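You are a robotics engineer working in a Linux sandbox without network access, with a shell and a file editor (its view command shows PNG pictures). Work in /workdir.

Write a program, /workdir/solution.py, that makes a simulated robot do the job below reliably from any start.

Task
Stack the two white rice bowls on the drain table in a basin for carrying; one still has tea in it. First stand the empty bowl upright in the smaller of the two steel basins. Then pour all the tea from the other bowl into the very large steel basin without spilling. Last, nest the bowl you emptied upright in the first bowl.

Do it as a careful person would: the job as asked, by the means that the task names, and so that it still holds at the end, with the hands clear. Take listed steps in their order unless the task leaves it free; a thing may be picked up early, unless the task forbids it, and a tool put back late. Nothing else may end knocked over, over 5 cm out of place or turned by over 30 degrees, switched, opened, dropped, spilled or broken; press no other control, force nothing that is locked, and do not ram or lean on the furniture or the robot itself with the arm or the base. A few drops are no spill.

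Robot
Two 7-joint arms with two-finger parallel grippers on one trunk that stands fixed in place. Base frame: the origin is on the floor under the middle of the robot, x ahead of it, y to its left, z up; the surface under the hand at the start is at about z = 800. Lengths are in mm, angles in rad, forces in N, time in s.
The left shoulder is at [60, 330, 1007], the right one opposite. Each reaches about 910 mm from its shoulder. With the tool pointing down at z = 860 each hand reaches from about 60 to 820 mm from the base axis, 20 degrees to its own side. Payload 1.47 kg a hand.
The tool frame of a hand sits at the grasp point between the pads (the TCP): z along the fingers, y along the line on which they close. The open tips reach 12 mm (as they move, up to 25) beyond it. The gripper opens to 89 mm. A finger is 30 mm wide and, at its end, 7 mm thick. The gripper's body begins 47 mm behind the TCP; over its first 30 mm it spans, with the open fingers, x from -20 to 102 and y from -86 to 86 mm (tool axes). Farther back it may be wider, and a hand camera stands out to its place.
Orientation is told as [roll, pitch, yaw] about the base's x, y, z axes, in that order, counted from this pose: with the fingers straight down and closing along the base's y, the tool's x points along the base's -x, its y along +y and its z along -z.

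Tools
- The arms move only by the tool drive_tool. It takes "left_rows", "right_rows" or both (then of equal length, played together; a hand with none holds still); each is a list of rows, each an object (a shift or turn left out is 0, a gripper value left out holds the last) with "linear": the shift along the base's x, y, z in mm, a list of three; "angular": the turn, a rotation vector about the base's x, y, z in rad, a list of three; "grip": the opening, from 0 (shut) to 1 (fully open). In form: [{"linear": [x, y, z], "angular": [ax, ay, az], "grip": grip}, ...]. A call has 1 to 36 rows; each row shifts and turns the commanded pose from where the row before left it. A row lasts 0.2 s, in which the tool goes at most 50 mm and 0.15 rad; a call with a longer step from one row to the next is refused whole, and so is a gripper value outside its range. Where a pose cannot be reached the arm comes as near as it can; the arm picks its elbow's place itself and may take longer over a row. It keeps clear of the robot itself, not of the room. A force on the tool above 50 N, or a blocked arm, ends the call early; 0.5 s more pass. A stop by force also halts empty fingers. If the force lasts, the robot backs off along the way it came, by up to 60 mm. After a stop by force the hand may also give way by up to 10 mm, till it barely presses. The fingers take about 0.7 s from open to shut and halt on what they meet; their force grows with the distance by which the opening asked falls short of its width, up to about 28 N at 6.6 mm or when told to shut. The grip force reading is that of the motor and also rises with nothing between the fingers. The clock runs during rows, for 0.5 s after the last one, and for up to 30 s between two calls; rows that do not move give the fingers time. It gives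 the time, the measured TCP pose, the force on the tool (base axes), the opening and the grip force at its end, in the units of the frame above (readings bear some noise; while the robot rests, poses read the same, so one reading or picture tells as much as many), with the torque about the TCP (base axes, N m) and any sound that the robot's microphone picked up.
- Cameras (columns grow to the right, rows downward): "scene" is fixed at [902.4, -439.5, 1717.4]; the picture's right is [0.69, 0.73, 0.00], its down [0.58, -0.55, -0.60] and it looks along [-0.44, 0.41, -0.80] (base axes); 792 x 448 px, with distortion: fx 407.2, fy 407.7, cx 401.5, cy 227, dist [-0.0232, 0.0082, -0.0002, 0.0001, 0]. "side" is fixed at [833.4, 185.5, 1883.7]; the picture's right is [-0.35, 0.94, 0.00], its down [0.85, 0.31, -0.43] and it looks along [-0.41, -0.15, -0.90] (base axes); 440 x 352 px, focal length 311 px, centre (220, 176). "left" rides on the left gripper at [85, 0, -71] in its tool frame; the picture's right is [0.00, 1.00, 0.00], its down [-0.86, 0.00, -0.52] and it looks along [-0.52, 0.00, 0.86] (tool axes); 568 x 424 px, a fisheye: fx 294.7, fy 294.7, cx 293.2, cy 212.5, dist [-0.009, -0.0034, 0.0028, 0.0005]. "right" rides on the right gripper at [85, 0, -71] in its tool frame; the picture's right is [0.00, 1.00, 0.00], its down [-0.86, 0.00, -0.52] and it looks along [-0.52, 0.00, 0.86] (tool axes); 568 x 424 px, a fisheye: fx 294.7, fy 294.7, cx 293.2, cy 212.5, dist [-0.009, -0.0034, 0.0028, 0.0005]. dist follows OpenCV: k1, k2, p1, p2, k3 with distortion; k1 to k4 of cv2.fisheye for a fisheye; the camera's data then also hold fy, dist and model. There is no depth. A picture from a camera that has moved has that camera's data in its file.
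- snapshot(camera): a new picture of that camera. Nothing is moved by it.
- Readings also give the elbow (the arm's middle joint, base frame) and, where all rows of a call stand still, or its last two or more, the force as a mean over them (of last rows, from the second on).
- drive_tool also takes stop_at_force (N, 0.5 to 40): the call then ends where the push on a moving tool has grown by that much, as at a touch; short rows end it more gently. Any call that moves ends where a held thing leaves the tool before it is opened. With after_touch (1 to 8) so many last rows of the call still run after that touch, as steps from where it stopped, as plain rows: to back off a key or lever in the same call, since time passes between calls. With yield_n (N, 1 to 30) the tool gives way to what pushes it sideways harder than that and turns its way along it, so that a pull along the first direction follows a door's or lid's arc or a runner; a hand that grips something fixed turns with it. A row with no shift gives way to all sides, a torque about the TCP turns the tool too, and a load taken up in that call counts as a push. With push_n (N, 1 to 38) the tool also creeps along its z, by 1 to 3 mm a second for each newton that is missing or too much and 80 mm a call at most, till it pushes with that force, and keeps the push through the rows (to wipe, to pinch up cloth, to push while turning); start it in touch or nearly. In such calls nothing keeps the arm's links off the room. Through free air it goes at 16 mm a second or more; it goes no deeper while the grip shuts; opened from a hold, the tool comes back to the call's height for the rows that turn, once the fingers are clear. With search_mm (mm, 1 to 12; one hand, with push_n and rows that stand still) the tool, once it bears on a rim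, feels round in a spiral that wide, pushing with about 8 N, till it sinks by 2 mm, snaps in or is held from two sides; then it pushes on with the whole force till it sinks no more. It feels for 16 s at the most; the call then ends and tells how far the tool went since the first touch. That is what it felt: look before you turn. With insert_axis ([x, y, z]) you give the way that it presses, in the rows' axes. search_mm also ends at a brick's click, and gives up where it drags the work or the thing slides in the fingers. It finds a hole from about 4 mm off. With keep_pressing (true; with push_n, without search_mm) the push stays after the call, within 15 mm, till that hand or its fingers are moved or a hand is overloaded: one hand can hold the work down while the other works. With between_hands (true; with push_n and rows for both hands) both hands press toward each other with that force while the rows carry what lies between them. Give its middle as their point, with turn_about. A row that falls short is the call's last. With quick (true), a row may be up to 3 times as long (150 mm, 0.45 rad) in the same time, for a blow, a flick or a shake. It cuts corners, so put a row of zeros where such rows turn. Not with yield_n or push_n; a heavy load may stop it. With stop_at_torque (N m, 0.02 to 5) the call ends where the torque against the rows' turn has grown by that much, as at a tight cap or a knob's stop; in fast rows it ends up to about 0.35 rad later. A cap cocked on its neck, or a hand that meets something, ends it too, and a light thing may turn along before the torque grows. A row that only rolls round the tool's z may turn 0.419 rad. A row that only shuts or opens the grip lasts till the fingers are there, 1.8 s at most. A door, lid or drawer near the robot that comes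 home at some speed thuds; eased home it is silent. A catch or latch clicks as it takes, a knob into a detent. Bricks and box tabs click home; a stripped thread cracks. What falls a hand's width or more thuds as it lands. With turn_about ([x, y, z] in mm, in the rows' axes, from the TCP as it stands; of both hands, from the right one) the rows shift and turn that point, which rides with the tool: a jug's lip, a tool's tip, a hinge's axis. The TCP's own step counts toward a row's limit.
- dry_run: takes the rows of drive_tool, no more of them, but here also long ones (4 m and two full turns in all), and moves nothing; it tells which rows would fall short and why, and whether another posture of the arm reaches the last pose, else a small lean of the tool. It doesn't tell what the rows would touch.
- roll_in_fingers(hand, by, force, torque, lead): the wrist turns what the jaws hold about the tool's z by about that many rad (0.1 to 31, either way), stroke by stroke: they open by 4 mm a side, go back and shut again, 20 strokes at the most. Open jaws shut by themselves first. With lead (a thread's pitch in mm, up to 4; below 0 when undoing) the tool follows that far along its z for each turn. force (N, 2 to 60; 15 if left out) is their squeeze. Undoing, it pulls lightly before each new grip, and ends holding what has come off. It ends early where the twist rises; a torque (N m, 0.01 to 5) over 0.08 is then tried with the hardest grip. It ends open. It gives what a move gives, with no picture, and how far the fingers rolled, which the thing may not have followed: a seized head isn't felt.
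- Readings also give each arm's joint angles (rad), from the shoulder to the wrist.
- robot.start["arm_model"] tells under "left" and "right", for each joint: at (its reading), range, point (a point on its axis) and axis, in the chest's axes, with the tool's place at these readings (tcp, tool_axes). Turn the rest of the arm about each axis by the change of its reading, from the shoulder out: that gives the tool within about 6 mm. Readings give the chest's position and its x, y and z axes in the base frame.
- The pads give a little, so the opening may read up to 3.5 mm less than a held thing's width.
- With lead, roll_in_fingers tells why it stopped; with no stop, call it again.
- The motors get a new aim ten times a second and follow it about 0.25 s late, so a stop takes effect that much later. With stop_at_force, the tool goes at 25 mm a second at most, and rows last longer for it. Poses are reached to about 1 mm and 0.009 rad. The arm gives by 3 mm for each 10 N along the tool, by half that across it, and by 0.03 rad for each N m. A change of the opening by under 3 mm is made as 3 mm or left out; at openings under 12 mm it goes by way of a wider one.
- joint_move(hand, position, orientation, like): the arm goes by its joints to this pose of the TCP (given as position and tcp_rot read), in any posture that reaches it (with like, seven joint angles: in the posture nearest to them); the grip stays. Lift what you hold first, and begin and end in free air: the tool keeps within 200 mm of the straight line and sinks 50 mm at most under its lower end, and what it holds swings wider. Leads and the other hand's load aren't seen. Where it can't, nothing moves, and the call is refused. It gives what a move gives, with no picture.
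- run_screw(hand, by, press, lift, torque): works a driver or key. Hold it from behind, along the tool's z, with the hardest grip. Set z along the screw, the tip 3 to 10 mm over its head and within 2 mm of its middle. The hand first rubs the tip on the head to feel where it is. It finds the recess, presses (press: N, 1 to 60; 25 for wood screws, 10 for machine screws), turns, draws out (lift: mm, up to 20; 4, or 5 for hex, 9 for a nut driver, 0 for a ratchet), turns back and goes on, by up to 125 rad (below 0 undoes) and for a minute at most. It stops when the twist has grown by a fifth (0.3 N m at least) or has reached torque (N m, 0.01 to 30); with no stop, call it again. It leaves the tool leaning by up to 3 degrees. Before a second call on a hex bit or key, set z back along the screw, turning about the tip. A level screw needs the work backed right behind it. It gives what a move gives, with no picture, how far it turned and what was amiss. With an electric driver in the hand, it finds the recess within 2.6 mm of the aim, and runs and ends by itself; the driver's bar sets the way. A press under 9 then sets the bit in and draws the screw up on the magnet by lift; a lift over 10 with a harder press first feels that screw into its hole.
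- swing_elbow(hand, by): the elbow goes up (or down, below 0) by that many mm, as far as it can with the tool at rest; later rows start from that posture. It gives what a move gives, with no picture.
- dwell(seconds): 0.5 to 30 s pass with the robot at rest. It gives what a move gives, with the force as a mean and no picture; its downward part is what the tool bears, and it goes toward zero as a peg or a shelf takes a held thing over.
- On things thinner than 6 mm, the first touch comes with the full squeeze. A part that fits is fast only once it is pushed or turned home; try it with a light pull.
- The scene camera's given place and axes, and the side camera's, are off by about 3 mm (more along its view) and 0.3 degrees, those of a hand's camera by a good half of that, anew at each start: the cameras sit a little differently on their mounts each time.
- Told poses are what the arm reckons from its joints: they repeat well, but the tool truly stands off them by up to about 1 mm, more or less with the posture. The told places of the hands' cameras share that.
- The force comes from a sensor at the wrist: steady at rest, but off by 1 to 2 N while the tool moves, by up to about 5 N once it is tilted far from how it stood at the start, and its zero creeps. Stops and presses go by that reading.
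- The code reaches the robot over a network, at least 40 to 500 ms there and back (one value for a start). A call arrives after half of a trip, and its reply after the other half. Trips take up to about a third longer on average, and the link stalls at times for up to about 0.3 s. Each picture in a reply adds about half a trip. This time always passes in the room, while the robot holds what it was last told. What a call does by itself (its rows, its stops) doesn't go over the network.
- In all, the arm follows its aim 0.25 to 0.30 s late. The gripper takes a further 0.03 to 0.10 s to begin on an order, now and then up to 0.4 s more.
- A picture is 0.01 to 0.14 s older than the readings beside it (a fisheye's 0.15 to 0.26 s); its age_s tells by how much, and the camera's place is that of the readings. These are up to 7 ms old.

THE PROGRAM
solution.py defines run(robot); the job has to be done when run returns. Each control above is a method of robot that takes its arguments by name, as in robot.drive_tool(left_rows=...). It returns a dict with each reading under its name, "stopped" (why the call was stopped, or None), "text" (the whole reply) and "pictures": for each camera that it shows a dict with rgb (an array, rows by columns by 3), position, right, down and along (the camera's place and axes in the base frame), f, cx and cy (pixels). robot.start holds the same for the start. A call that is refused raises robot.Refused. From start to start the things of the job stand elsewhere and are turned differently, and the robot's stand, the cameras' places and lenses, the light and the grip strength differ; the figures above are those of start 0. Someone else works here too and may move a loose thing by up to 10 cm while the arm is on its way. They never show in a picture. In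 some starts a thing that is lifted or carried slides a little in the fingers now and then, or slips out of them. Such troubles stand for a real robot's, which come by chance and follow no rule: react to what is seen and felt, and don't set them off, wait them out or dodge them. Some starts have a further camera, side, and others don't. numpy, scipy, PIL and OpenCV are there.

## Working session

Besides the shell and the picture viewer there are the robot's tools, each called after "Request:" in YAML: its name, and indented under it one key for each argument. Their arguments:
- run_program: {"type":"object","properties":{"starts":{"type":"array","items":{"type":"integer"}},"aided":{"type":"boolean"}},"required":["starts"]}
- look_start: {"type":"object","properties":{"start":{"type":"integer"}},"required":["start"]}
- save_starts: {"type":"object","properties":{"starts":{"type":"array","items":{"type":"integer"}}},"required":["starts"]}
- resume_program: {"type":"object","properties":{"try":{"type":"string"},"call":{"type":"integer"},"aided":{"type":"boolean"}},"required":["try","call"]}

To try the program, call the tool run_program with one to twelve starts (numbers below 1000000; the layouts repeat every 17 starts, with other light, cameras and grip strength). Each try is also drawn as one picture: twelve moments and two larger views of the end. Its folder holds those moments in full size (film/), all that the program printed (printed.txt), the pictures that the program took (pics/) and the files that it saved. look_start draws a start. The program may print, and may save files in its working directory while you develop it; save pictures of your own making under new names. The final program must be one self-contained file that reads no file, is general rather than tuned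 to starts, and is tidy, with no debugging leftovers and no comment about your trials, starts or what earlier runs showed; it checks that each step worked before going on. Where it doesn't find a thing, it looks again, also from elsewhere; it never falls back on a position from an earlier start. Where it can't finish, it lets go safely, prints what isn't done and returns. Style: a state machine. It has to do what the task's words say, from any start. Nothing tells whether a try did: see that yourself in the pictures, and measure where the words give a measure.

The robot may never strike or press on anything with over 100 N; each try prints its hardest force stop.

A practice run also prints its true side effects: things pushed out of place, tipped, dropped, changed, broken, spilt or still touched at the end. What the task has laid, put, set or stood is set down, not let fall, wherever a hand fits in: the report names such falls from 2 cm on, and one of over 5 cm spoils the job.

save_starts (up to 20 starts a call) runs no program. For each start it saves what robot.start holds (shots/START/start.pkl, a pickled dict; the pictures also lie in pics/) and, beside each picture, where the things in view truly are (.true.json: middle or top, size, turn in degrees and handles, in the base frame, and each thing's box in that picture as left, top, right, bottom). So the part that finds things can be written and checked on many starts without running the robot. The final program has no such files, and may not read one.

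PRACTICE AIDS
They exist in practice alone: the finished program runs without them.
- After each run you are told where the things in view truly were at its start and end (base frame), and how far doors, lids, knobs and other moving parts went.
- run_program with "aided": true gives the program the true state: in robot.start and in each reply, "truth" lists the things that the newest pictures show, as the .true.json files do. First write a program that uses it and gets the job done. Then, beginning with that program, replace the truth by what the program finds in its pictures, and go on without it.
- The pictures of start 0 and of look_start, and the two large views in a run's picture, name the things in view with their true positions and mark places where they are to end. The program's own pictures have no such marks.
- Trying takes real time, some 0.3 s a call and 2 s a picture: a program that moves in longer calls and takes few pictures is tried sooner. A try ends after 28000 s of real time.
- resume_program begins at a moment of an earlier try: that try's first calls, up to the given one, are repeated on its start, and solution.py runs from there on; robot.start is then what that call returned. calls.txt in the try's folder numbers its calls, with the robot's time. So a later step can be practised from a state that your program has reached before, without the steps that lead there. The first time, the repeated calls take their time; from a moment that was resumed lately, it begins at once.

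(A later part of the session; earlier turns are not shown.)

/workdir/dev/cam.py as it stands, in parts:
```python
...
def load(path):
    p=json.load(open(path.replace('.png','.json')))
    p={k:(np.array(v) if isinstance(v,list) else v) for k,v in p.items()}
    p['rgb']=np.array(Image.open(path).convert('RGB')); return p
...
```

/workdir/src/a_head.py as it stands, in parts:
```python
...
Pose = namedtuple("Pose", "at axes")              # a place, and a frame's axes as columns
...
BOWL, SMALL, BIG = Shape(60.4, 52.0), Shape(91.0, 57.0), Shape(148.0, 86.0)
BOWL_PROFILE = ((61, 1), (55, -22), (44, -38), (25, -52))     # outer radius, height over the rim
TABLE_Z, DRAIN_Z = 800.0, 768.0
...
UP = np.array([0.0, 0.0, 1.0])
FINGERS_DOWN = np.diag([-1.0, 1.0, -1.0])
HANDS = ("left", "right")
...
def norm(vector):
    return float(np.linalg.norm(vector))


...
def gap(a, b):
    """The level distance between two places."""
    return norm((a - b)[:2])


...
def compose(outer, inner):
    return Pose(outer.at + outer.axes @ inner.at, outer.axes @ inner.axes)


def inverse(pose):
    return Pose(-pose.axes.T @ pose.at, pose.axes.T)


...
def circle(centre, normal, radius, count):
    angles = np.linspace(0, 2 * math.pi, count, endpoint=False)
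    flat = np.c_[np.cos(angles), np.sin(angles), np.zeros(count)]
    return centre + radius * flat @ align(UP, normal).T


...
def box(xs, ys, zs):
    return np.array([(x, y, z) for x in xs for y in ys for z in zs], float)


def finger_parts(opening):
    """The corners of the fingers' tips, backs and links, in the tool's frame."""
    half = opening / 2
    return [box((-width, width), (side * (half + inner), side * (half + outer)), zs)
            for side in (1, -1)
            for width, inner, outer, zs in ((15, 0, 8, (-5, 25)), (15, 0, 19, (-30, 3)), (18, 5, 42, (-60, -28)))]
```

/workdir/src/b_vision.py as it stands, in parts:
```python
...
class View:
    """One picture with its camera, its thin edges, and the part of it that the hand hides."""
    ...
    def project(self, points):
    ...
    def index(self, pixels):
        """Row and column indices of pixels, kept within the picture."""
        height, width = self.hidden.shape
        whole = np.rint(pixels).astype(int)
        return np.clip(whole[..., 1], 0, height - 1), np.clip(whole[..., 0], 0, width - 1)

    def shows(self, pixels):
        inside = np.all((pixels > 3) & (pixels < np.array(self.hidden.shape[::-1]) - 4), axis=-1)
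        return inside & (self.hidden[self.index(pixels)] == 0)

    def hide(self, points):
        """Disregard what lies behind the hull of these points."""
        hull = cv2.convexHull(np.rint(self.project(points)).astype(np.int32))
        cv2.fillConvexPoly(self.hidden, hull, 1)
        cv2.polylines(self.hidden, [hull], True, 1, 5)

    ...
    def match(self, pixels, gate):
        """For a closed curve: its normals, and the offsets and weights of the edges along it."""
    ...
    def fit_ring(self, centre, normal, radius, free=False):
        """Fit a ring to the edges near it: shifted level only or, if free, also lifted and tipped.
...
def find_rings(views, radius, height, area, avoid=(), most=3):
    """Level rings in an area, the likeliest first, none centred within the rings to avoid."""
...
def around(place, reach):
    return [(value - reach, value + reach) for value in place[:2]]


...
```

```bash
cd /workdir && cat src/e_job.py; cat dev/tail.py; cat build.sh; cat dev/brief.py
```

```text
# ---------------------------------------------------------------- the job

class State(Enum):
    SURVEY = auto()       # find both basins and both bowls
    APPROACH = auto()     # choose a hand and a pinch, and hover over the bowl
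    GRASP = auto()        # straddle the bowl's wall and shut the fingers
    LIFT = auto()
    TO_BIG = auto()       # carry the tea over the big basin
    POUR = auto()
    TO_SEAT = auto()      # carry the bowl over the small basin
    SET_DOWN = auto()
    INSPECT = auto()      # see that the bowl stands as it should
    PUT_BACK = auto()     # stand the bowl where it came from, to take it anew
    RECOVER = auto()      # get clear after trouble and go on from what is seen
    GIVE_UP = auto()
    END = auto()


class Job:
    STEPS = ("stand the empty bowl in the small basin", "pour the tea into the big basin",
             "nest the emptied bowl in the first")
    MOST_TROUBLES, MOST_STATES = 8, 90
    SHAPES = {"big basin": BIG, "small basin": SMALL, "empty bowl": BOWL, "tea bowl": BOWL}

    def __init__(self, robot):
        self.robot, self.body = robot, Body(robot)
        self.arms = {hand: Arm(robot.start, hand) for hand in HANDS}
        self.things = {}          # name: the rim where it was last seen standing
        self.steps_done = 0
        self.hand = None          # the hand at work
        self.parked = set()
        self.option = None        # the chosen way to do the present leg
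        self.hold = None          # the tool's pose in the frame of the bowl it holds

    def run(self):
        state, troubles = State.SURVEY, 0
        for _ in range(self.MOST_STATES):
            try:
                state = getattr(self, state.name.lower())()
            except Trouble as trouble:
                print(f"{state.name}: {trouble}")
                troubles += 1
                state = State.RECOVER if troubles <= self.MOST_TROUBLES else State.GIVE_UP
            if state in (State.GIVE_UP, State.END):
                break
        if state is State.END:
            print("Done: the tea is in the big basin and the bowls are stacked in the small one.")
        else:
            self.give_up()

    # ---- states

    def survey(self):
        views = [self.body.view(name, picture) for name, picture in self.robot.start["pictures"].items()]
        for place in SURVEY_PLACES:
            if self.find_all(views):
                return State.APPROACH
            hand = "left" if place[1] > 0 else "right"
            self.take_over(hand)
            self.look_at(np.array(place))
            views = [self.body.view(name) for name in [hand] + self.body.fixed_cameras] + views[:2]
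        if self.find_all(views):
            return State.APPROACH
        print("The two basins and the two bowls were not all found.")
        return State.GIVE_UP

    def approach(self):
        ring = self.things[self.bowl_name]
        choices = []
        for hand, arm in self.arms.items():
            obstacles = self.obstacles(hand)
            legs = [lambda tool, hold: arm.picks(tool, ring, obstacles)] + self.legs_to_go(arm)
            switching = 0.0 if hand == self.hand else 0.1
            choices += [(cost + switching, hand, option) for cost, option
                        in arm.plan(self.body.joints(hand), self.body.tool(hand), legs, obstacles)]
        for _, hand, option in sorted(choices, key=lambda choice: choice[0]):
            self.take_over(hand)
            if self.body.reaches(hand, option.paths):
                self.option = option
                self.move(option.paths[0], FREE_SPEED, STRADDLE_OPENING)
                return State.GRASP if self.locate(self.bowl_name) < 15 else State.APPROACH
        self.locate(self.bowl_name)
        raise Trouble(f"no hand can take the {self.bowl_name} to where it has to go")

    def grasp(self):
        self.go_to(self.grasp_pose(42), CAREFUL_SPEED)
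        if self.locate(self.bowl_name) > 7:
            self.go_to(shifted(self.tool, UP * 60), CAREFUL_SPEED)
            return State.APPROACH
        goal = self.grasp_pose(0)
        for _ in range(2):
            if not self.body.feel(self.hand, goal, 4.0):
                break
        if norm(goal.at - self.tool.at) > 8:
            raise Trouble("the fingers met something before they straddled the bowl's wall")
        self.body.grip(self.hand, 0)
        if not 2 < self.body.opening(self.hand) < 12:
            raise Trouble("the fingers did not shut on the bowl's wall")
        self.hold = self.option.hold
        return State.LIFT

    def lift(self):
        self.carry(lifting(self.held_bowl))
        return self.next_with_bowl()

    def to_big(self):
        self.choose_leg()
        self.move(self.option.paths[0], self.carry_speed)
        return State.POUR if self.locate("big basin") < 15 else State.TO_BIG

    def pour(self):
        def tipping(tilt=POUR_TILT):
            return pouring(self.things["big basin"].centre, self.option.azimuth, tilt)

        self.carry(line(self.held_bowl, tipping()(0)))
        if self.locate("big basin") > 15:
            self.rise()
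            return State.TO_BIG
        for tilt in (POUR_TILT, POUR_TILT + 0.2):
            for begin, end in ((0.0, 0.3), (0.3, 0.6), (0.6, 1.0)):
                self.carry(line(self.held_bowl, tipping(tilt)(begin)), POUR_SPEED, least=2)
                self.carry(part_of(tipping(tilt), begin, end), POUR_SPEED)
                self.look()
            self.body.wait(2.5)
            self.carry(part_of(tipping(tilt), 1, 0), CARRY_SPEED)
            view = self.look()
            if not holds_tea([view], self.held_rim):
                self.steps_done = 2
                self.rise()
                return State.TO_SEAT
        raise Trouble("there is still tea in the bowl")

    def to_seat(self):
        self.choose_leg()
        self.move(self.option.paths[0], self.carry_speed)
        return State.SET_DOWN if self.locate(self.seat_name) < 15 else State.TO_SEAT

    def set_down(self):
        self.carry(line(self.held_bowl, bowl_pose(self.seat() + UP * 45, self.option.azimuth)))
        if self.locate(self.seat_name) > 8:
            self.rise()
            return State.TO_SEAT
        self.lower(self.seat())
        self.let_go()
        return State.INSPECT

    def inspect(self):
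        self.look_at(self.things[self.bowl_name].centre, 190)
        self.locate("small basin")
        self.locate(self.bowl_name)
        if not self.is_seated():
            print(f"The {self.bowl_name} does not stand as it should; taking it again.")
            return State.APPROACH
        self.steps_done += 1
        if self.steps_done < len(self.STEPS):
            return State.APPROACH
        self.park(self.hand)
        return State.END

    def put_back(self):
        origin = self.things[self.bowl_name].centre
        self.choose_leg([lambda tool, hold: self.arms[self.hand].settings(tool, self.hold, origin)])
        self.move(self.option.paths[0], self.carry_speed)
        self.look()
        self.carry(line(self.held_bowl, bowl_pose(origin + UP * 30, self.option.azimuth)))
        self.lower(origin)
        self.let_go()
        return State.APPROACH

    def recover(self):
        if len(self.things) < len(self.SHAPES):
            return State.SURVEY
        if self.hold is not None:
            self.rise()
            return self.next_with_bowl()
        if self.body.opening(self.hand) < RELEASE_OPENING - 3:
            self.body.grip(self.hand, RELEASE_OPENING)
        if self.tool.at[2] < CARRY_Z:
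            self.go_to(shifted(self.tool, -self.tool.axes[:, 2] * 40), CAREFUL_SPEED)
        self.search()
        return State.INSPECT if self.steps_done != 1 and self.is_seated() else State.APPROACH

    def give_up(self):
        try:
            if self.hold is not None:
                self.rise()
                self.put_back()
            if self.hand:
                self.park(self.hand)
        except Trouble as trouble:
            print(f"While stopping: {trouble}")
        print("Not done: " + "; ".join(self.STEPS[self.steps_done:]) + ".")

    # ---- what is known

    @property
    def bowl_name(self):
        return "tea bowl" if self.steps_done else "empty bowl"

    @property
    def seat_name(self):
        return "empty bowl" if self.steps_done else "small basin"

    @property
    def carry_speed(self):
        return TEA_SPEED if self.steps_done == 1 else CARRY_SPEED

    @property
    def tool(self):
        return self.body.tool(self.hand)

    @property
    def held_bowl(self):
        return compose(self.tool, inverse(self.hold))

    @property
    def held_rim(self):
        bowl = self.held_bowl
        return Ring(bowl.at, bowl.axes[:, 2], BOWL.radius, 1.0)

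    def seat(self):
        """Where the middle of the present bowl's rim is to end."""
        below = self.things[self.seat_name].centre
        return below + UP * NEST_RISE if self.steps_done else np.r_[below[:2], TABLE_Z + BASIN_FLOOR + BOWL.height]

    def is_seated(self):
        ring, seat = self.things[self.bowl_name], self.seat()
        return gap(ring.centre, seat) < 22 and abs(ring.centre[2] - seat[2]) < 9 and tilt_of(ring.normal) < 0.18

    def grasp_pose(self, distance):
        ring = self.things[self.bowl_name]
        bowl = bowl_pose(ring.centre, self.option.azimuth, ring.normal)
        return compose(backed_off(bowl, distance), self.option.hold)

    def obstacles(self, hand):
        """The other things, the trunk, and the columns that the arms stand on."""
        things = [Obstacle(ring.centre, ring.radius + 1) for name, ring in self.things.items()
                  if name != self.bowl_name]
        columns = [Obstacle(arm.shoulder, 70) if name == hand else Obstacle(arm.shoulder + UP * 150, 110)
                   for name, arm in self.arms.items()]
        return things + columns + [Obstacle(np.array(self.robot.start["chest position"]) + UP * 1000, 50)]

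    def next_with_bowl(self):
        self.look()
        tip = self.hold.at + self.hold.axes[:, 2] * FINGER_TIP
        if tip[2] > -8:
            print("The bowl has slid nearly out of the fingers; taking it again.")
            return State.PUT_BACK
        return State.TO_BIG if self.steps_done == 1 else State.TO_SEAT

    # ---- seeing

    def find_all(self, views):
        found = {}
        for name in ("big basin", "small basin"):
            shape = self.SHAPES[name]
            rings = find_rings(views, shape.radius, TABLE_Z + shape.height, WORK_AREA, found.values(), 1)
            if not rings or rings[0].support < 0.45:
                return False
            found[name] = rings[0]
        for ring in find_rings(views, BOWL.radius, DRAIN_Z + BOWL.height, WORK_AREA, list(found.values())):
            if ring.support > 0.45:
                found.setdefault("tea bowl" if holds_tea(views, ring) else "empty bowl", ring)
        if len(found) == len(self.SHAPES):
            self.things = found
        return bool(self.things)

    def look(self):
        """The working hand's view. A held bowl's seat in the fingers is measured in it."""
        view = self.body.view(self.hand)
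        if self.hold is not None:
            rim = find_held_bowl(view, self.tool, self.hold)
            if rim.support > 0.5:
                outward = align(rim.normal, UP) @ (self.tool.at + self.tool.axes[:, 2] * (FINGER_TIP - 10) - rim.centre)
                self.hold = compose(inverse(bowl_pose(rim.centre, azimuth_of(outward), rim.normal)), self.tool)
        return view

    def locate(self, name):
        """Find a thing anew, if need be with more cameras and from higher up; tells how far it has moved."""
        before = self.things[name]
        for attempt in range(5):
            if attempt > 1:
                self.look_at(before.centre + heading(2.1 * attempt) * 60, 120 + 60 * attempt)
            views = [self.look()]
            if self.hold is not None:
                rim = self.held_rim
                views[0].hide(np.vstack([circle(rim.centre + rim.normal * height, rim.normal, radius, 24)
                                         for radius, height in BOWL_PROFILE]))
            if attempt:
                views += [self.body.view(camera) for camera in self.body.fixed_cameras]
            ring = self.recognise(name, views, around(before.centre, 150), [before.centre[2]])
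            if ring:
                self.things[name] = ring
                return math.inf if attempt > 1 else gap(ring.centre, before.centre)
        raise Trouble(f"the {name} is not to be seen")

    def recognise(self, name, views, area, heights):
        shape = self.SHAPES[name]
        rings = [ring for height in heights for ring in find_rings(views, shape.radius, height, area)]
        if shape is BOWL:
            with_tea = name == "tea bowl" and self.steps_done < 2
            rings = [self.refined(views[0], ring) for ring in rings if holds_tea(views, ring) == with_tea]
        return max((ring for ring in rings if ring.support > 0.5), key=lambda ring: ring.support, default=None)

    @staticmethod
    def refined(view, ring):
        """A bowl's rim, with its tilt and height if the view shows that they are not as supposed."""
        fit = view.fit_ring(ring.centre, ring.normal, ring.radius, free=True)
        if fit.support < 0.6:
            return ring
        if tilt_of(fit.normal) > 0.1 or abs(fit.centre[2] - ring.centre[2]) > 6:
            return fit
        return ring._replace(support=max(ring.support, fit.support))

    def search(self):
        """Find the present bowl wherever it may have come to stand."""
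        name = self.bowl_name
        last = self.things[name].centre
        heights = [floor + BOWL.height for floor in (DRAIN_Z, TABLE_Z + BASIN_FLOOR / 2)] + [self.seat()[2]]
        for attempt in range(4):
            self.look_at(last + heading(2.1 * attempt) * 40 * attempt, 200 + 50 * attempt)
            views = [self.look()] + [self.body.view(camera) for camera in self.body.fixed_cameras]
            ring = self.recognise(name, views, around(last, 150 + 100 * attempt), heights)
            if ring:
                self.things[name] = ring
                return
        raise Trouble(f"the {name} is not to be seen")

    # ---- moving

    def move(self, path, speed, opening=None):
        self.parked.discard(self.hand)
        try:
            self.body.move(self.hand, path, speed, opening)
        finally:
            self.check_hold()

    def check_hold(self):
        if self.hold is not None and self.body.opening(self.hand) < 1.5:
            self.things[self.bowl_name] = self.held_rim
            self.hold = None
            raise Trouble(f"the {self.bowl_name} slipped out of the fingers")

    def go_to(self, pose, speed):
        self.move(line(self.tool, pose), speed)

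    def carry(self, path, speed=CAREFUL_SPEED, least=0):
        """Take the held bowl along a path, unless that moves its rim by less than least."""
        a, b = path(0), path(1)
        if norm(b.at - a.at) + BOWL.radius * norm(b.axes[:, 2] - a.axes[:, 2]) >= least:
            self.move(carrying(path, self.hold), speed)

    def rise(self):
        bowl = self.held_bowl
        azimuth = azimuth_of(align(bowl.axes[:, 2], UP) @ bowl.axes[:, 0])
        self.carry(line(bowl, bowl_pose(np.r_[bowl.at[:2], CARRY_Z], azimuth)))

    def lower(self, seat):
        """Lower the held bowl until it touches down."""
        goal = compose(bowl_pose(seat - UP * 10, self.option.azimuth), self.hold)
        for _ in range(3):
            touched = self.body.feel(self.hand, goal, 2.5)
            self.check_hold()
            if touched and self.held_bowl.at[2] < seat[2] + 14:
                return
        raise Trouble("the bowl did not touch down at the height of its seat")

    def let_go(self):
        bowl, hold = self.held_bowl, self.hold
        self.things[self.bowl_name] = self.held_rim._replace(normal=UP)
        self.hold = None
        self.move(line(self.tool, shifted(self.tool, -bowl.axes[:, 0] * 1.5)), CAREFUL_SPEED, RELEASE_OPENING)
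        self.go_to(compose(backed_off(shifted(bowl, -bowl.axes[:, 0] * 1.5), 45), hold), 30)

    def legs_to_go(self, arm):
        """The legs of the present bowl's trip that follow its lifting."""
        legs = [lambda tool, hold: arm.settings(tool, hold or self.hold, self.seat())]
        if self.steps_done == 1:
            legs.insert(0, lambda tool, hold: arm.pours(tool, hold or self.hold, self.things["big basin"].centre))
        return legs

    def first_way(self, hand, legs):
        """The best option for the first of some legs that the robot itself agrees it can reach."""
        for _, option in self.arms[hand].plan(self.body.joints(hand), self.body.tool(hand), legs, self.obstacles(hand)):
            if self.body.reaches(hand, option.paths):
                return option
        raise Trouble(f"the {hand} hand finds no way to go on")

    def choose_leg(self, legs=None):
        self.option = self.first_way(self.hand, legs or self.legs_to_go(self.arms[self.hand]))

    def look_at(self, place, height=280):
        """Bring the working hand's camera over a place; a held bowl stays level."""
        if self.hold is None:
            legs = [lambda tool, hold: self.arms[self.hand].lookouts(tool, place, height)]
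            self.move(self.first_way(self.hand, legs).paths[0], FREE_SPEED, FULL_OPENING)
        else:
            self.carry(line(self.held_bowl, Pose(np.r_[place[:2], CARRY_Z + height / 4], self.held_bowl.axes)))

    def park(self, hand):
        if hand not in self.parked:
            option = self.first_way(hand, [lambda tool, hold: self.arms[hand].parkings(tool)])
            self.body.move(hand, option.paths[0], FREE_SPEED)
            self.parked.add(hand)

    def take_over(self, hand):
        """Make this the working hand, with the other one out of its way."""
        self.park("left" if hand == "right" else "right")
        self.hand = hand


def run(robot):
    Job(robot).run()


# ======== practice-only logging ========
import pickle as _pk, traceback as _tb
np.set_printoptions(precision=1, suppress=True, linewidth=200)
_job = []
def _tr(rep):
    return ' '.join('%s%s/%s' % (t['name'][0], [int(v) for v in t['centre']], t['tilt']) for t in rep.get('truth', []) if t['name'] in ('white rice bowl', 'steel basin', 'big steel basin'))
class _Spy:
    def __init__(s, r): s.r = r; s.start = r.start; s.Refused = r.Refused; s.log = []; s.truth = _tr(r.start); s.n = 0
    def __getattr__(s, name):
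        def call(**kw):
            rep = getattr(s.r, name)(**kw); s.n += 1
            j = _job[0]
            if name == 'snapshot':
                s.log.append(dict(n=s.n, cam=kw['camera'], pic=rep['pictures'][kw['camera']], truth=rep.get('truth'), reading={k: v for k, v in j.body.reading.items() if k not in ('pictures', 'truth', 'text')}, hold=None if j.hold is None else tuple(j.hold), steps=j.steps_done))
                t = _tr(rep)
                if t != s.truth and t: print('      #%d true' % s.n, t); s.truth = t
            elif name == 'dry_run':
                if 'fall short' in rep['text']: print('      #%d dry:' % s.n, rep['text'][:200])
            else:
                h = 'left' if 'left_rows' in kw else 'right' if 'right_rows' in kw else j.hand
                extra = [l[:150] for l in rep['text'].split('\n') if not l.startswith(('left', 'right', 'chest', 'time_s'))]
                if extra or 'stop_at_force' in kw or VERBOSE: print('      #%d' % s.n, name, h, rep['time_s'], rep[h + '_position'], 'F', rep[h + '_wrist_force'], 'op', rep[h + '_opening'], extra)
            return rep
        return call
VERBOSE = False
def _wrap(name, show):
    f = getattr(Job, name)
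    def g(self, *a, **k):
        if show is None:
            print('%s t=%.0f #%d %s' % (name.upper(), self.body.reading['time_s'], self.robot.n, self.hand)); return f(self, *a, **k)
        r = f(self, *a, **k); show(self, a, r); return r
    setattr(Job, name, g)
for _s in State:
    if _s is not State.END: _wrap(_s.name.lower(), None)
def _ring(r): return 'None' if r is None else '%s tilt %.1f s%.2f' % (r.centre, math.degrees(tilt_of(r.normal)), r.support)
_wrap('recognise', lambda j, a, r: print('    saw', a[0], len(a[1]), _ring(r)))
_wrap('find_all', lambda j, a, r: print('    all', r, '; '.join(k + ' ' + _ring(v) for k, v in j.things.items())))
def _depth(j):
    T = [t for t in j.robot.log[-1]['truth'] or [] if t['name'] == 'white rice bowl']
    if not T: return None
    b = j.held_bowl; c = min((np.array(t['centre']) for t in T), key=lambda c: norm(c - b.at + 25 * b.axes[:, 2]))
    return round(float((c + 25.5 * b.axes[:, 2] - j.tool.at - j.tool.axes[:, 2] * FINGER_TIP) @ b.axes[:, 2]), 1)
def _hold(j, a, r):
    if j.hold is not None:
        h = j.hold; tip = h.at + h.axes[:, 2] * FINGER_TIP; n = h.axes[2]
        print('    held tip', tip, 'swing %.1f wall %.1f' % (math.degrees(math.asin(n[0])), math.degrees(math.atan2(abs(n[1]), -n[2]))), 'mid', j.held_rim.centre - 25.5 * j.held_rim.normal, 'tilt %.1f' % math.degrees(tilt_of(j.held_rim.normal)), 's%.2f' % _sup[0], 'op', j.body.opening(j.hand), 'truedepth', _depth(j))
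_wrap('look', _hold)
_sup = [0]; _fhb = find_held_bowl
def find_held_bowl(*a):
    r = _fhb(*a); _sup[0] = r.support; return r
def run(robot):
    import sys, io
    out = sys.stdout; sys.stdout = buf = io.StringIO()
    spy = _Spy(robot); job = Job(spy); _job[:] = [job]
    print('true', spy.truth)
    try: job.run()
    except Exception: _tb.print_exc(); print(_tb.format_exc())
    _pk.dump(dict(log=spy.log, start=robot.start), open('log.pkl', 'wb'))
    sys.stdout = out; text = buf.getvalue(); open('trace.txt', 'w').write(text)
    print(' | '.join(l[:110] for l in text.split('\n') if l and not l.startswith((' ', 'true')) and ' t=' not in l))
#!/bin/sh
cd /workdir; cat src/a_head.py src/b_vision.py src/c_plan.py src/d_body.py src/e_job.py > solution.py
[ "$1" = dev ] && cat dev/tail.py >> solution.py
python3 -c "import ast;ast.parse(open('solution.py').read())"; wc -l solution.py
import sys,re,glob
for d in sys.argv[1:]:
    L=open(d+'/trace.txt').read().split('\n'); out=[]; st=''
    for l in L:
        if re.match(r'[A-Z_]+ t=',l): out.append(l.split()[0][:4].replace('TO_','>'))
        m=re.search(r'held tip \[\s*(\S+)\s+(\S+)\s+(\S+)\s*\].* s(\S+) op (\S+) truedepth (\S+)',l)
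        if m: out.append('%.0f/%s'%(-float(m[3]),m[6].split('.')[0])+('!' if float(m[4])<0.55 else ''))
        if 'None' in l and 'saw' in l: out.append('MISS')
    last=[l for l in L if ' true ' in l]
    print(d.split('/')[-1],' '.join(out),'||',re.sub(r' b\[.*','',last[-1].split('true')[1]) if last else '')
```

```bash
cd /workdir && ls runs dev && python3 dev/brief.py runs/005_* runs/006_* && python3 -c "
import pickle
d=pickle.load(open('runs/006_start5/log.pkl','rb'))
e=d['log'][3]
print(e.keys(), e['n'], e['cam']); print(e['truth']); print({k:v for k,v in e['pic'].items() if k!='rgb'})
"; nproc; cat dev/mont.py
```

```text
dev:
base.py
brief.py
cam.py
fitnull.py
kin.py
mont.py
plan.py
plan2.py
plantest.py
see.py
seetest.py
tail.py
vis1.py
vis2.py

runs:
002_start2
003_start2
005_start0
006_start1
006_start2
006_start3
006_start4
006_start5
006_start6
006_start7
006_start8
2
import sys,glob
from PIL import Image, ImageDraw
import numpy as np
# usage: mont.py cols scale gain files...
cols,sc,gain=int(sys.argv[1]),float(sys.argv[2]),float(sys.argv[3]); fs=sys.argv[4:]
w,h=int(568*sc),int(424*sc)
W=Image.new('RGB',(w*cols,h*((len(fs)+cols-1)//cols)))
for j,f in enumerate(fs):
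    im=Image.open(f).convert('RGB'); im=Image.fromarray(np.clip(np.array(im)*gain,0,255).astype(np.uint8)); im.thumbnail((w,h),Image.LANCZOS)
    ImageDraw.Draw(im).text((3,3),f.split('/')[-1],fill=(255,255,0)); W.paste(im,((j%cols)*w,(j//cols)*h))
W.save('/workdir/pics/m.png')Traceback (most recent call last):
  File "/workdir/dev/brief.py", line 3, in <module>
    L=open(d+'/trace.txt').read().split('\n'); out=[]; st=''
      ~~~~^^^^^^^^^^^^^^^^
FileNotFoundError: [Errno 2] No such file or directory: 'runs/005_start0/trace.txt'
```

```bash
cd /workdir && cut -c1-220 runs/006_start7/trace.txt | head -90
```

```text
true w[731, -252, 795]/0 s[500, 147, 829]/0 w[810, 38, 795]/0 b[440, -240, 843]/0
SURVEY t=0 #0 None
    all True big basin [ 437.7 -239.9  886. ] tilt 0.0 s0.73; small basin [496.3 142.9 857. ] tilt 0.0 s0.71; empty bowl [ 728.1 -255.   820. ] tilt 0.0 s0.82; tea bowl [806.   36.2 820. ] tilt 0.0 s0.72
APPROACH t=0 #0 None
    saw empty bowl 1 [ 730.2 -253.9  820. ] tilt 0.0 s0.86
GRASP t=17 #6 right
    saw empty bowl 1 [ 729.3 -255.   820. ] tilt 0.0 s0.86
      #9 drive_tool right 24.2 [686.7, -298.0, 825.6] F [-0.3, -0.4, 0.4] op 29.7 []
LIFT t=26 #10 right
      #12 true w[712, -272, 934]/1 s[500, 147, 829]/0 w[810, 38, 795]/0 b[440, -240, 843]/0
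    held tip [ 53.   -0.1 -12. ] swing -1.4 wall 21.5 mid [ 711.5 -271.   930.6] tilt 1.6 s0.78 op 5.1 truedepth 15.4
TO_SEAT t=30 #12 right
      #15 true w[497, 144, 935]/1 s[500, 147, 829]/0 w[810, 38, 795]/0 b[440, -240, 843]/0
    held tip [54.9  0.1 -4.9] swing 0.3 wall 21.8 mid [497.4 144.8 930.6] tilt 1.6 s0.78 op 4.9 truedepth 9.3
    saw small basin 1 [499.4 147.8 857. ] tilt 0.0 s0.61
SET_DOWN t=37 #15 right
      #17 true w[500, 146, 879]/0 s[500, 147, 829]/0 w[810, 38, 795]/0 b[440, -240, 843]/0
    held tip [54.8  0.1 -5.2] swing 0.4 wall 21.8 mid [500.  147.  875.3] tilt 0.2 s0.79 op 4.9 truedepth 8.9
    saw small basin 1 None
      #18 true w[500, 146, 880]/0 s[500, 147, 829]/0 w[810, 38, 795]/0 b[440, -240, 843]/0
    held tip [55.1  0.1 -5.4] swing 0.4 wall 21.6 mid [500.1 147.3 875.6] tilt 0.3 s0.77 op 4.9 truedepth 9.8
    saw small basin 3 [499.2 145.3 857. ] tilt 0.0 s0.56
      #21 drive_tool right 45.9 [456.4, 98.8, 869.0] F [0.0, 0.1, -0.6] op 4.9 ["stopped in row 22 (right hand): the force on the tool changed by as much as was asked; the commanded pose now lies on the row's line, as fa
INSPECT t=50 #23 right
      #26 true w[497, 143, 831]/0 s[497, 144, 829]/0 w[810, 38, 795]/0 b[440, -240, 843]/0
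    saw small basin 1 None
    saw small basin 3 [498.7 144.3 857. ] tilt 0.0 s0.52
    saw empty bowl 1 [496.3 143.2 851.7] tilt 0.0 s0.94
APPROACH t=53 #30 right
    saw tea bowl 1 [808.3  35.9 820. ] tilt 0.0 s0.77
GRASP t=64 #33 right
    saw tea bowl 1 [806.2  34.7 820. ] tilt 0.0 s0.80
      #36 drive_tool right 70.3 [751.3, 8.3, 823.6] F [-0.1, -0.1, 0.3] op 29.7 []
LIFT t=72 #37 right
      #39 true w[497, 143, 831]/0 s[497, 144, 829]/0 w[782, 24, 936]/0 b[440, -240, 843]/0
    held tip [ 53.5   0.1 -13.7] swing -0.1 wall 21.7 mid [783.5  25.7 932.2] tilt 0.7 s0.87 op 5.1 truedepth 17.4
TO_BIG t=76 #39 right
      #42 true w[497, 143, 831]/0 s[497, 144, 829]/0 w[431, -262, 941]/0 b[440, -240, 843]/0
    held tip [ 51.7   0.1 -13.6] swing 0.4 wall 21.5 mid [ 430.6 -261.2  937.7] tilt 0.8 s0.79 op 5.1 truedepth 17.0
    saw big basin 1 None
    held tip [ 51.9   0.1 -13.6] swing 0.4 wall 21.4 mid [ 430.8 -261.1  937.7] tilt 0.8 s0.78 op 5.1 truedepth 16.9
    saw big basin 3 [ 439.3 -242.5  886. ] tilt 0.0 s0.52
POUR t=85 #45 right
      #47 true w[497, 143, 831]/0 s[497, 144, 829]/0 w[432, -262, 879]/0 b[440, -240, 843]/0
    held tip [ 52.    0.1 -13.8] swing 0.3 wall 21.3 mid [ 430.9 -260.7  875.3] tilt 0.4 s0.82 op 5.1 truedepth 17.5
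    saw big basin 1 None
    held tip [ 52.    0.1 -14. ] swing 0.3 wall 21.3 mid [ 431.1 -260.7  875.6] tilt 0.5 s0.82 op 5.1 truedepth 17.4
      #49 true w[497, 143, 831]/0 s[497, 144, 829]/0 w[432, -262, 878]/0 b[440, -240, 843]/0
    saw big basin 3 [ 440.7 -243.6  886. ] tilt 0.0 s0.55
      #53 true w[497, 143, 831]/0 s[497, 144, 829]/0 w[425, -283, 900]/30 b[440, -240, 843]/0
    held tip [ 54.    0.1 -13.9] swing -0.1 wall 22.0 mid [ 423.4 -281.9  895.7] tilt 30.4 s0.72 op 5.1 truedepth 17.4
      #56 true w[497, 143, 831]/0 s[497, 144, 829]/0 w[424, -290, 919]/59 b[440, -240, 843]/0
    held tip [55.3  0.1 -9.8] swing -0.0 wall 22.0 mid [ 421.2 -290.8  915. ] tilt 59.6 s0.80 op 4.9 truedepth 13.4
      #59 true w[497, 143, 831]/0 s[497, 144, 829]/0 w[431, -273, 930]/99 b[440, -240, 843]/0
    held tip [53.8  0.1 -9.6] swing 0.5 wall 20.7 mid [ 429.2 -275.3  929. ] tilt 98.4 s0.67 op 4.9 truedepth 12.3
      #62 true w[497, 143, 831]/0 s[497, 144, 829]/0 w[433, -263, 877]/1 b[440, -240, 843]/0
    held tip [53.4  0.1 -9.2] swing 0.5 wall 20.7 mid [ 431.9 -262.1  873.6] tilt 0.2 s0.76 op 4.9 truedepth 12.6
TO_SEAT t=128 #63 right
      #66 true w[497, 143, 831]/0 s[497, 144, 829]/0 w[496, 143, 942]/1 b[440, -240, 843]/0
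    held tip [53.6  0.1 -8.8] swing 0.6 wall 20.9 mid [496.2 143.7 937.3] tilt 0.2 s0.69 op 4.9 truedepth 13.5
    saw empty bowl 1 [497.4 143.2 851.7] tilt 0.0 s0.95
SET_DOWN t=133 #66 right
      #68 true w[497, 143, 831]/0 s[497, 144, 829]/0 w[497, 142, 888]/1 b[440, -240, 843]/0
    held tip [55.   0.1 -9.5] swing -0.1 wall 21.7 mid [497.4 143.9 883.9] tilt 1.2 s0.68 op 4.9 truedepth 13.5
    saw empty bowl 1 [497.1 142.8 855.3] tilt 6.3 s0.78
      #69 drive_tool right 140.8 [453.8, 97.5, 880.3] F [-0.2, -0.2, -0.6] op 4.9 ["stopped in row 19 (right hand): the force on the tool changed by as much as was asked; the commanded pose now lies on the row's line, as
INSPECT t=145 #71 right
      #74 true w[497, 143, 831]/0 s[497, 144, 829]/0 w[497, 143, 840]/0 b[440, -240, 843]/0
    saw small basin 1 None
    saw small basin 3 [498.  144.3 857. ] tilt 0.0 s0.55
    saw tea bowl 1 [499.7 143.6 866.8] tilt 0.0 s0.94
Done: the tea is in the big basin and the bowls are stacked in the small one.
```

```bash
cd /workdir && cat > dev/lib.py <<'EOF'
import sys, glob, pickle, math
import numpy as np
src=''.join(open('/workdir/src/%s.py'%n).read() for n in ('a_head','b_vision','c_plan','d_body','e_job'))
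exec(src)
np.set_printoptions(precision=1, suppress=True, linewidth=200)
def tool_of(reading,hand):
    axes = Rotation.from_euler("xyz", reading[f"{hand}_tcp_rot"]).as_matrix() @ FINGERS_DOWN
    return Pose(np.array(reading[f"{hand}_position"], float), axes)
def view_of(e, hide_bowl=True):
    v=View(e['pic']); cam=e['cam']
    if cam in HANDS:
        tool=tool_of(e['reading'],cam)
        for part in finger_parts(e['reading'][cam+'_opening']) + [box((-38, 38), (-58, 58), (-70, -47))]:
            v.hide(tool.at + part @ tool.axes.T)
        if e['hold'] is not None and hide_bowl:
            b=compose(tool,inverse(Pose(*e['hold']))); n=b.axes[:,2]
            v.hide(np.vstack([circle(b.at + n*h, n, r, 24) for r,h in BOWL_PROFILE]))
    return v
def logs(pat='/workdir/runs/*/log.pkl'):
    for f in sorted(glob.glob(pat)):
        yield f.split('/')[-2], pickle.load(open(f,'rb'))
def tr(e,name): return [t for t in e['truth'] or [] if t['name']==name]
EOF
cat > dev/ringscan.py <<'EOF'
exec(open('/workdir/dev/lib.py').read())
import matplotlib; matplotlib.use('Agg')
import matplotlib.pyplot as plt
fig,ax=plt.subplots(1,2,figsize=(14,6))
for k,(name,shape,rs,hs) in enumerate((('big steel basin',BIG,np.arange(60,156,1.0),np.arange(798,892,1.0)),('steel basin',SMALL,np.arange(35,98,1.0),np.arange(798,864,1.0)))):
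    tot=np.zeros((len(hs),len(rs))); cnt=np.zeros_like(tot)
    for run,d in logs():
        for e in d['log']:
            if e['cam'] not in HANDS or not tr(e,name): continue
            c=np.array(tr(e,name)[0]['centre'],float)
            if gap(np.array(e['pic']['position']),c)>250: continue
            v=view_of(e)
            f=v.fit_ring(np.r_[c[:2],TABLE_Z+shape.height],UP,shape.radius)
            c2=f.centre if gap(f.centre,c)<3 else c
            from scipy import ndimage
            blank=np.ones(v.hidden.shape,bool); numbers=np.zeros(v.hidden.shape,int)
            strong=np.flatnonzero(v.edge_weights>0.3)
            blank[v.index(v.edges[strong])]=False; numbers[v.index(v.edges[strong])]=strong
            dist,near=ndimage.distance_transform_edt(blank,return_indices=True)
            unit=circle(np.zeros(3),UP,1,90)
            R=np.array([[np.r_[c2[:2],h]+unit*r for r in rs] for h in hs])
            px=v.project(R); t=np.roll(px,-1,2)-np.roll(px,1,2); t/=np.linalg.norm(t,axis=3)[...,None]+1e-9
            at=v.index(px); idx=numbers[tuple(near)][at]
            across=(v.edge_normals[idx]*t).sum(3)
            s=np.exp(-.5*(dist[at]/1.0)**2)*(1-across**2)**12*v.shows(px)*v.edge_weights[idx]
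            tot+=s.sum(2); cnt+=v.shows(px).sum(2)
    m=ax[k].imshow(tot/np.maximum(cnt,1),origin='lower',extent=[rs[0]-.5,rs[-1]+.5,hs[0]-.5,hs[-1]+.5]); plt.colorbar(m,ax=ax[k])
    sc=tot/np.maximum(cnt,1); mx=(sc==ndimage.maximum_filter(sc,5))
    print(name,sorted([(round(sc[i,j],2),rs[j],hs[i]) for i,j in zip(*np.nonzero(mx))])[::-1][:6])
plt.tight_layout(); plt.savefig('/workdir/pics/scan.png',dpi=70)
EOF
time python3 dev/ringscan.py; ls runs/006_start7/pics | head -40
```

```text
000_left.json
000_left.png
000_right.json
000_right.png
000_scene.json
000_scene.png
000_side.json
000_side.png
009_right.json
009_right.png
011_right.json
011_right.png
017_right.json
017_right.png
021_right.json
021_right.png
023_right.json
023_right.png
024_right.json
024_right.png
025_scene.json
025_scene.png
026_side.json
026_side.png
034_right.json
034_right.png
035_right.json
035_right.png
036_scene.json
036_scene.png
037_side.json
037_side.png
038_right.json
038_right.png
042_right.json
042_right.png
045_right.json
045_right.png
050_right.json
050_right.pngTraceback (most recent call last):
  File "/workdir/dev/ringscan.py", line 2, in <module>
    import matplotlib; matplotlib.use('Agg')
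    ^^^^^^^^^^^^^^^^^
ModuleNotFoundError: No module named 'matplotlib'

real	0m1.104s
user	0m0.971s
sys	0m0.114s
```

```bash
cd /workdir && python3 - <<'EOF'
s=open('dev/ringscan.py').read()
s=s.replace("import matplotlib; matplotlib.use('Agg')\nimport matplotlib.pyplot as plt\nfig,ax=plt.subplots(1,2,figsize=(14,6))\n","ims=[]\n")
import re
s=re.sub(r"    m=ax.*\n","    ims.append(cv2.resize(cv2.applyColorMap((np.clip(tot/np.maximum(cnt,1)/0.6,0,1)*255).astype(np.uint8)[::-1],cv2.COLORMAP_VIRIDIS),(480,470),interpolation=cv2.INTER_NEAREST))\n",s)
s=re.sub(r"plt.tight.*","cv2.imwrite('/workdir/pics/scan.png',np.hstack(ims))",s)
open('dev/ringscan.py','w').write(s)
EOF
time python3 dev/ringscan.py; python3 dev/mont.py 3 0.8 1 runs/006_start7/pics/{021,023,024,034,035,050}_right.png
```

```text
Traceback (most recent call last):
  File "/workdir/dev/ringscan.py", line 6, in <module>
    for e in d['log']:
             ~^^^^^^^
TypeError: list indices must be integers or slices, not str

real	0m0.587s
user	0m0.708s
sys	0m0.068s
```

```bash
cd /workdir && sed -i "s#pat='/workdir/runs/\*/log.pkl'#pat='/workdir/runs/0*/log.pkl'#" dev/lib.py && sed -i "s#        yield f.split('/')\[-2\], pickle.load(open(f,'rb'))#        d=pickle.load(open(f,'rb'))\n        if isinstance(d,dict): yield f.split('/')[-2], d#" dev/lib.py && time python3 dev/ringscan.py
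```

```text
big steel basin [(np.float64(0.48), np.float64(149.0), np.float64(883.0)), (np.float64(0.47), np.float64(148.0), np.float64(886.0)), (np.float64(0.47), np.float64(97.0), np.float64(803.0)), (np.float64(0.43), np.float64(139.0), np.float64(882.0)), (np.float64(0.39), np.float64(91.0), np.float64(802.0)), (np.float64(0.38), np.float64(92.0), np.float64(810.0))]
steel basin [(np.float64(0.53), np.float64(91.0), np.float64(857.0)), (np.float64(0.45), np.float64(81.0), np.float64(855.0)), (np.float64(0.26), np.float64(61.0), np.float64(855.0)), (np.float64(0.25), np.float64(60.0), np.float64(863.0)), (np.float64(0.17), np.float64(85.0), np.float64(819.0)), (np.float64(0.17), np.float64(59.0), np.float64(807.0))]
real	0m57.513s
user	0m57.047s
sys	0m0.964s
```

View /workdir/pics/m.png

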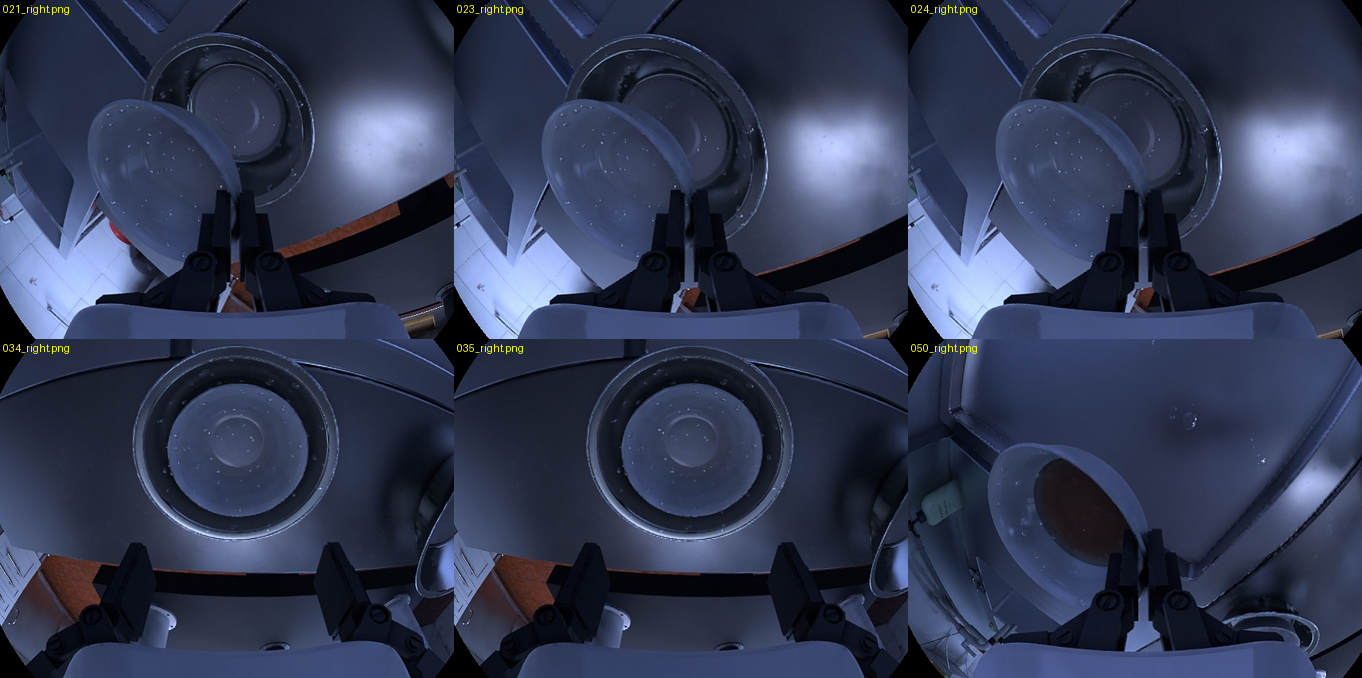

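```bash
cd /workdir && cat > dev/ov.py <<'EOF'
exec(open('/workdir/dev/lib.py').read())
run,n,name=sys.argv[1],int(sys.argv[2]),sys.argv[3]
d=pickle.load(open(f'/workdir/runs/{run}/log.pkl','rb')); e=[e for e in d['log'] if e['n']==n][0]
v=view_of(e); shape={'steel basin':SMALL,'big steel basin':BIG}[name]
c=np.array(tr(e,name)[0]['centre'],float)
f=v.fit_ring(np.r_[c[:2],TABLE_Z+shape.height],UP,shape.radius); print(c,f)
print(v.fit_ring(np.r_[c[:2],TABLE_Z+shape.height],UP,shape.radius,free=True))
print(find_rings([v],shape.radius,TABLE_Z+shape.height,around(c,150)))
S=3
im=cv2.resize(np.clip(v.rgb[...,::-1]*1.6,0,255).astype(np.uint8),None,fx=S,fy=S,interpolation=cv2.INTER_CUBIC)
for p,w in zip(v.edges,v.edge_weights):
    x,y=(p+.5)*S-.5; im[int(y),int(x)]=(0,int(255*w),int(255*(1-w)))
px=v.project(circle(f.centre,UP,f.radius,120)); _,o,w=v.match(px,.9)
for p,ww in zip(px,w): cv2.circle(im,tuple(int(a) for a in (p+.5)*S-.5),2,(255,0,255) if ww<.4 else (255,255,0),-1)
lo=np.maximum(px.min(0)-20,0)*S; hi=(px.max(0)+20)*S
cv2.imwrite('/workdir/pics/m.png',im[int(lo[1]):int(hi[1]),int(lo[0]):int(hi[0])])
EOF
python3 dev/ov.py 006_start7 26 'steel basin'
```

```text
[497. 144. 829.] Ring(centre=array([495.8, 143.8, 857. ]), normal=array([0., 0., 1.]), radius=91.0, support=0.40510339568085973)
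Ring(centre=array([495.2, 144.8, 853.6]), normal=array([-0.1, -0. ,  1. ]), radius=91.0, support=0.7550478990916828)
[Ring(centre=array([495.8, 143.9, 857. ]), normal=array([0., 0., 1.]), radius=91.0, support=0.4052491643294577)]
```

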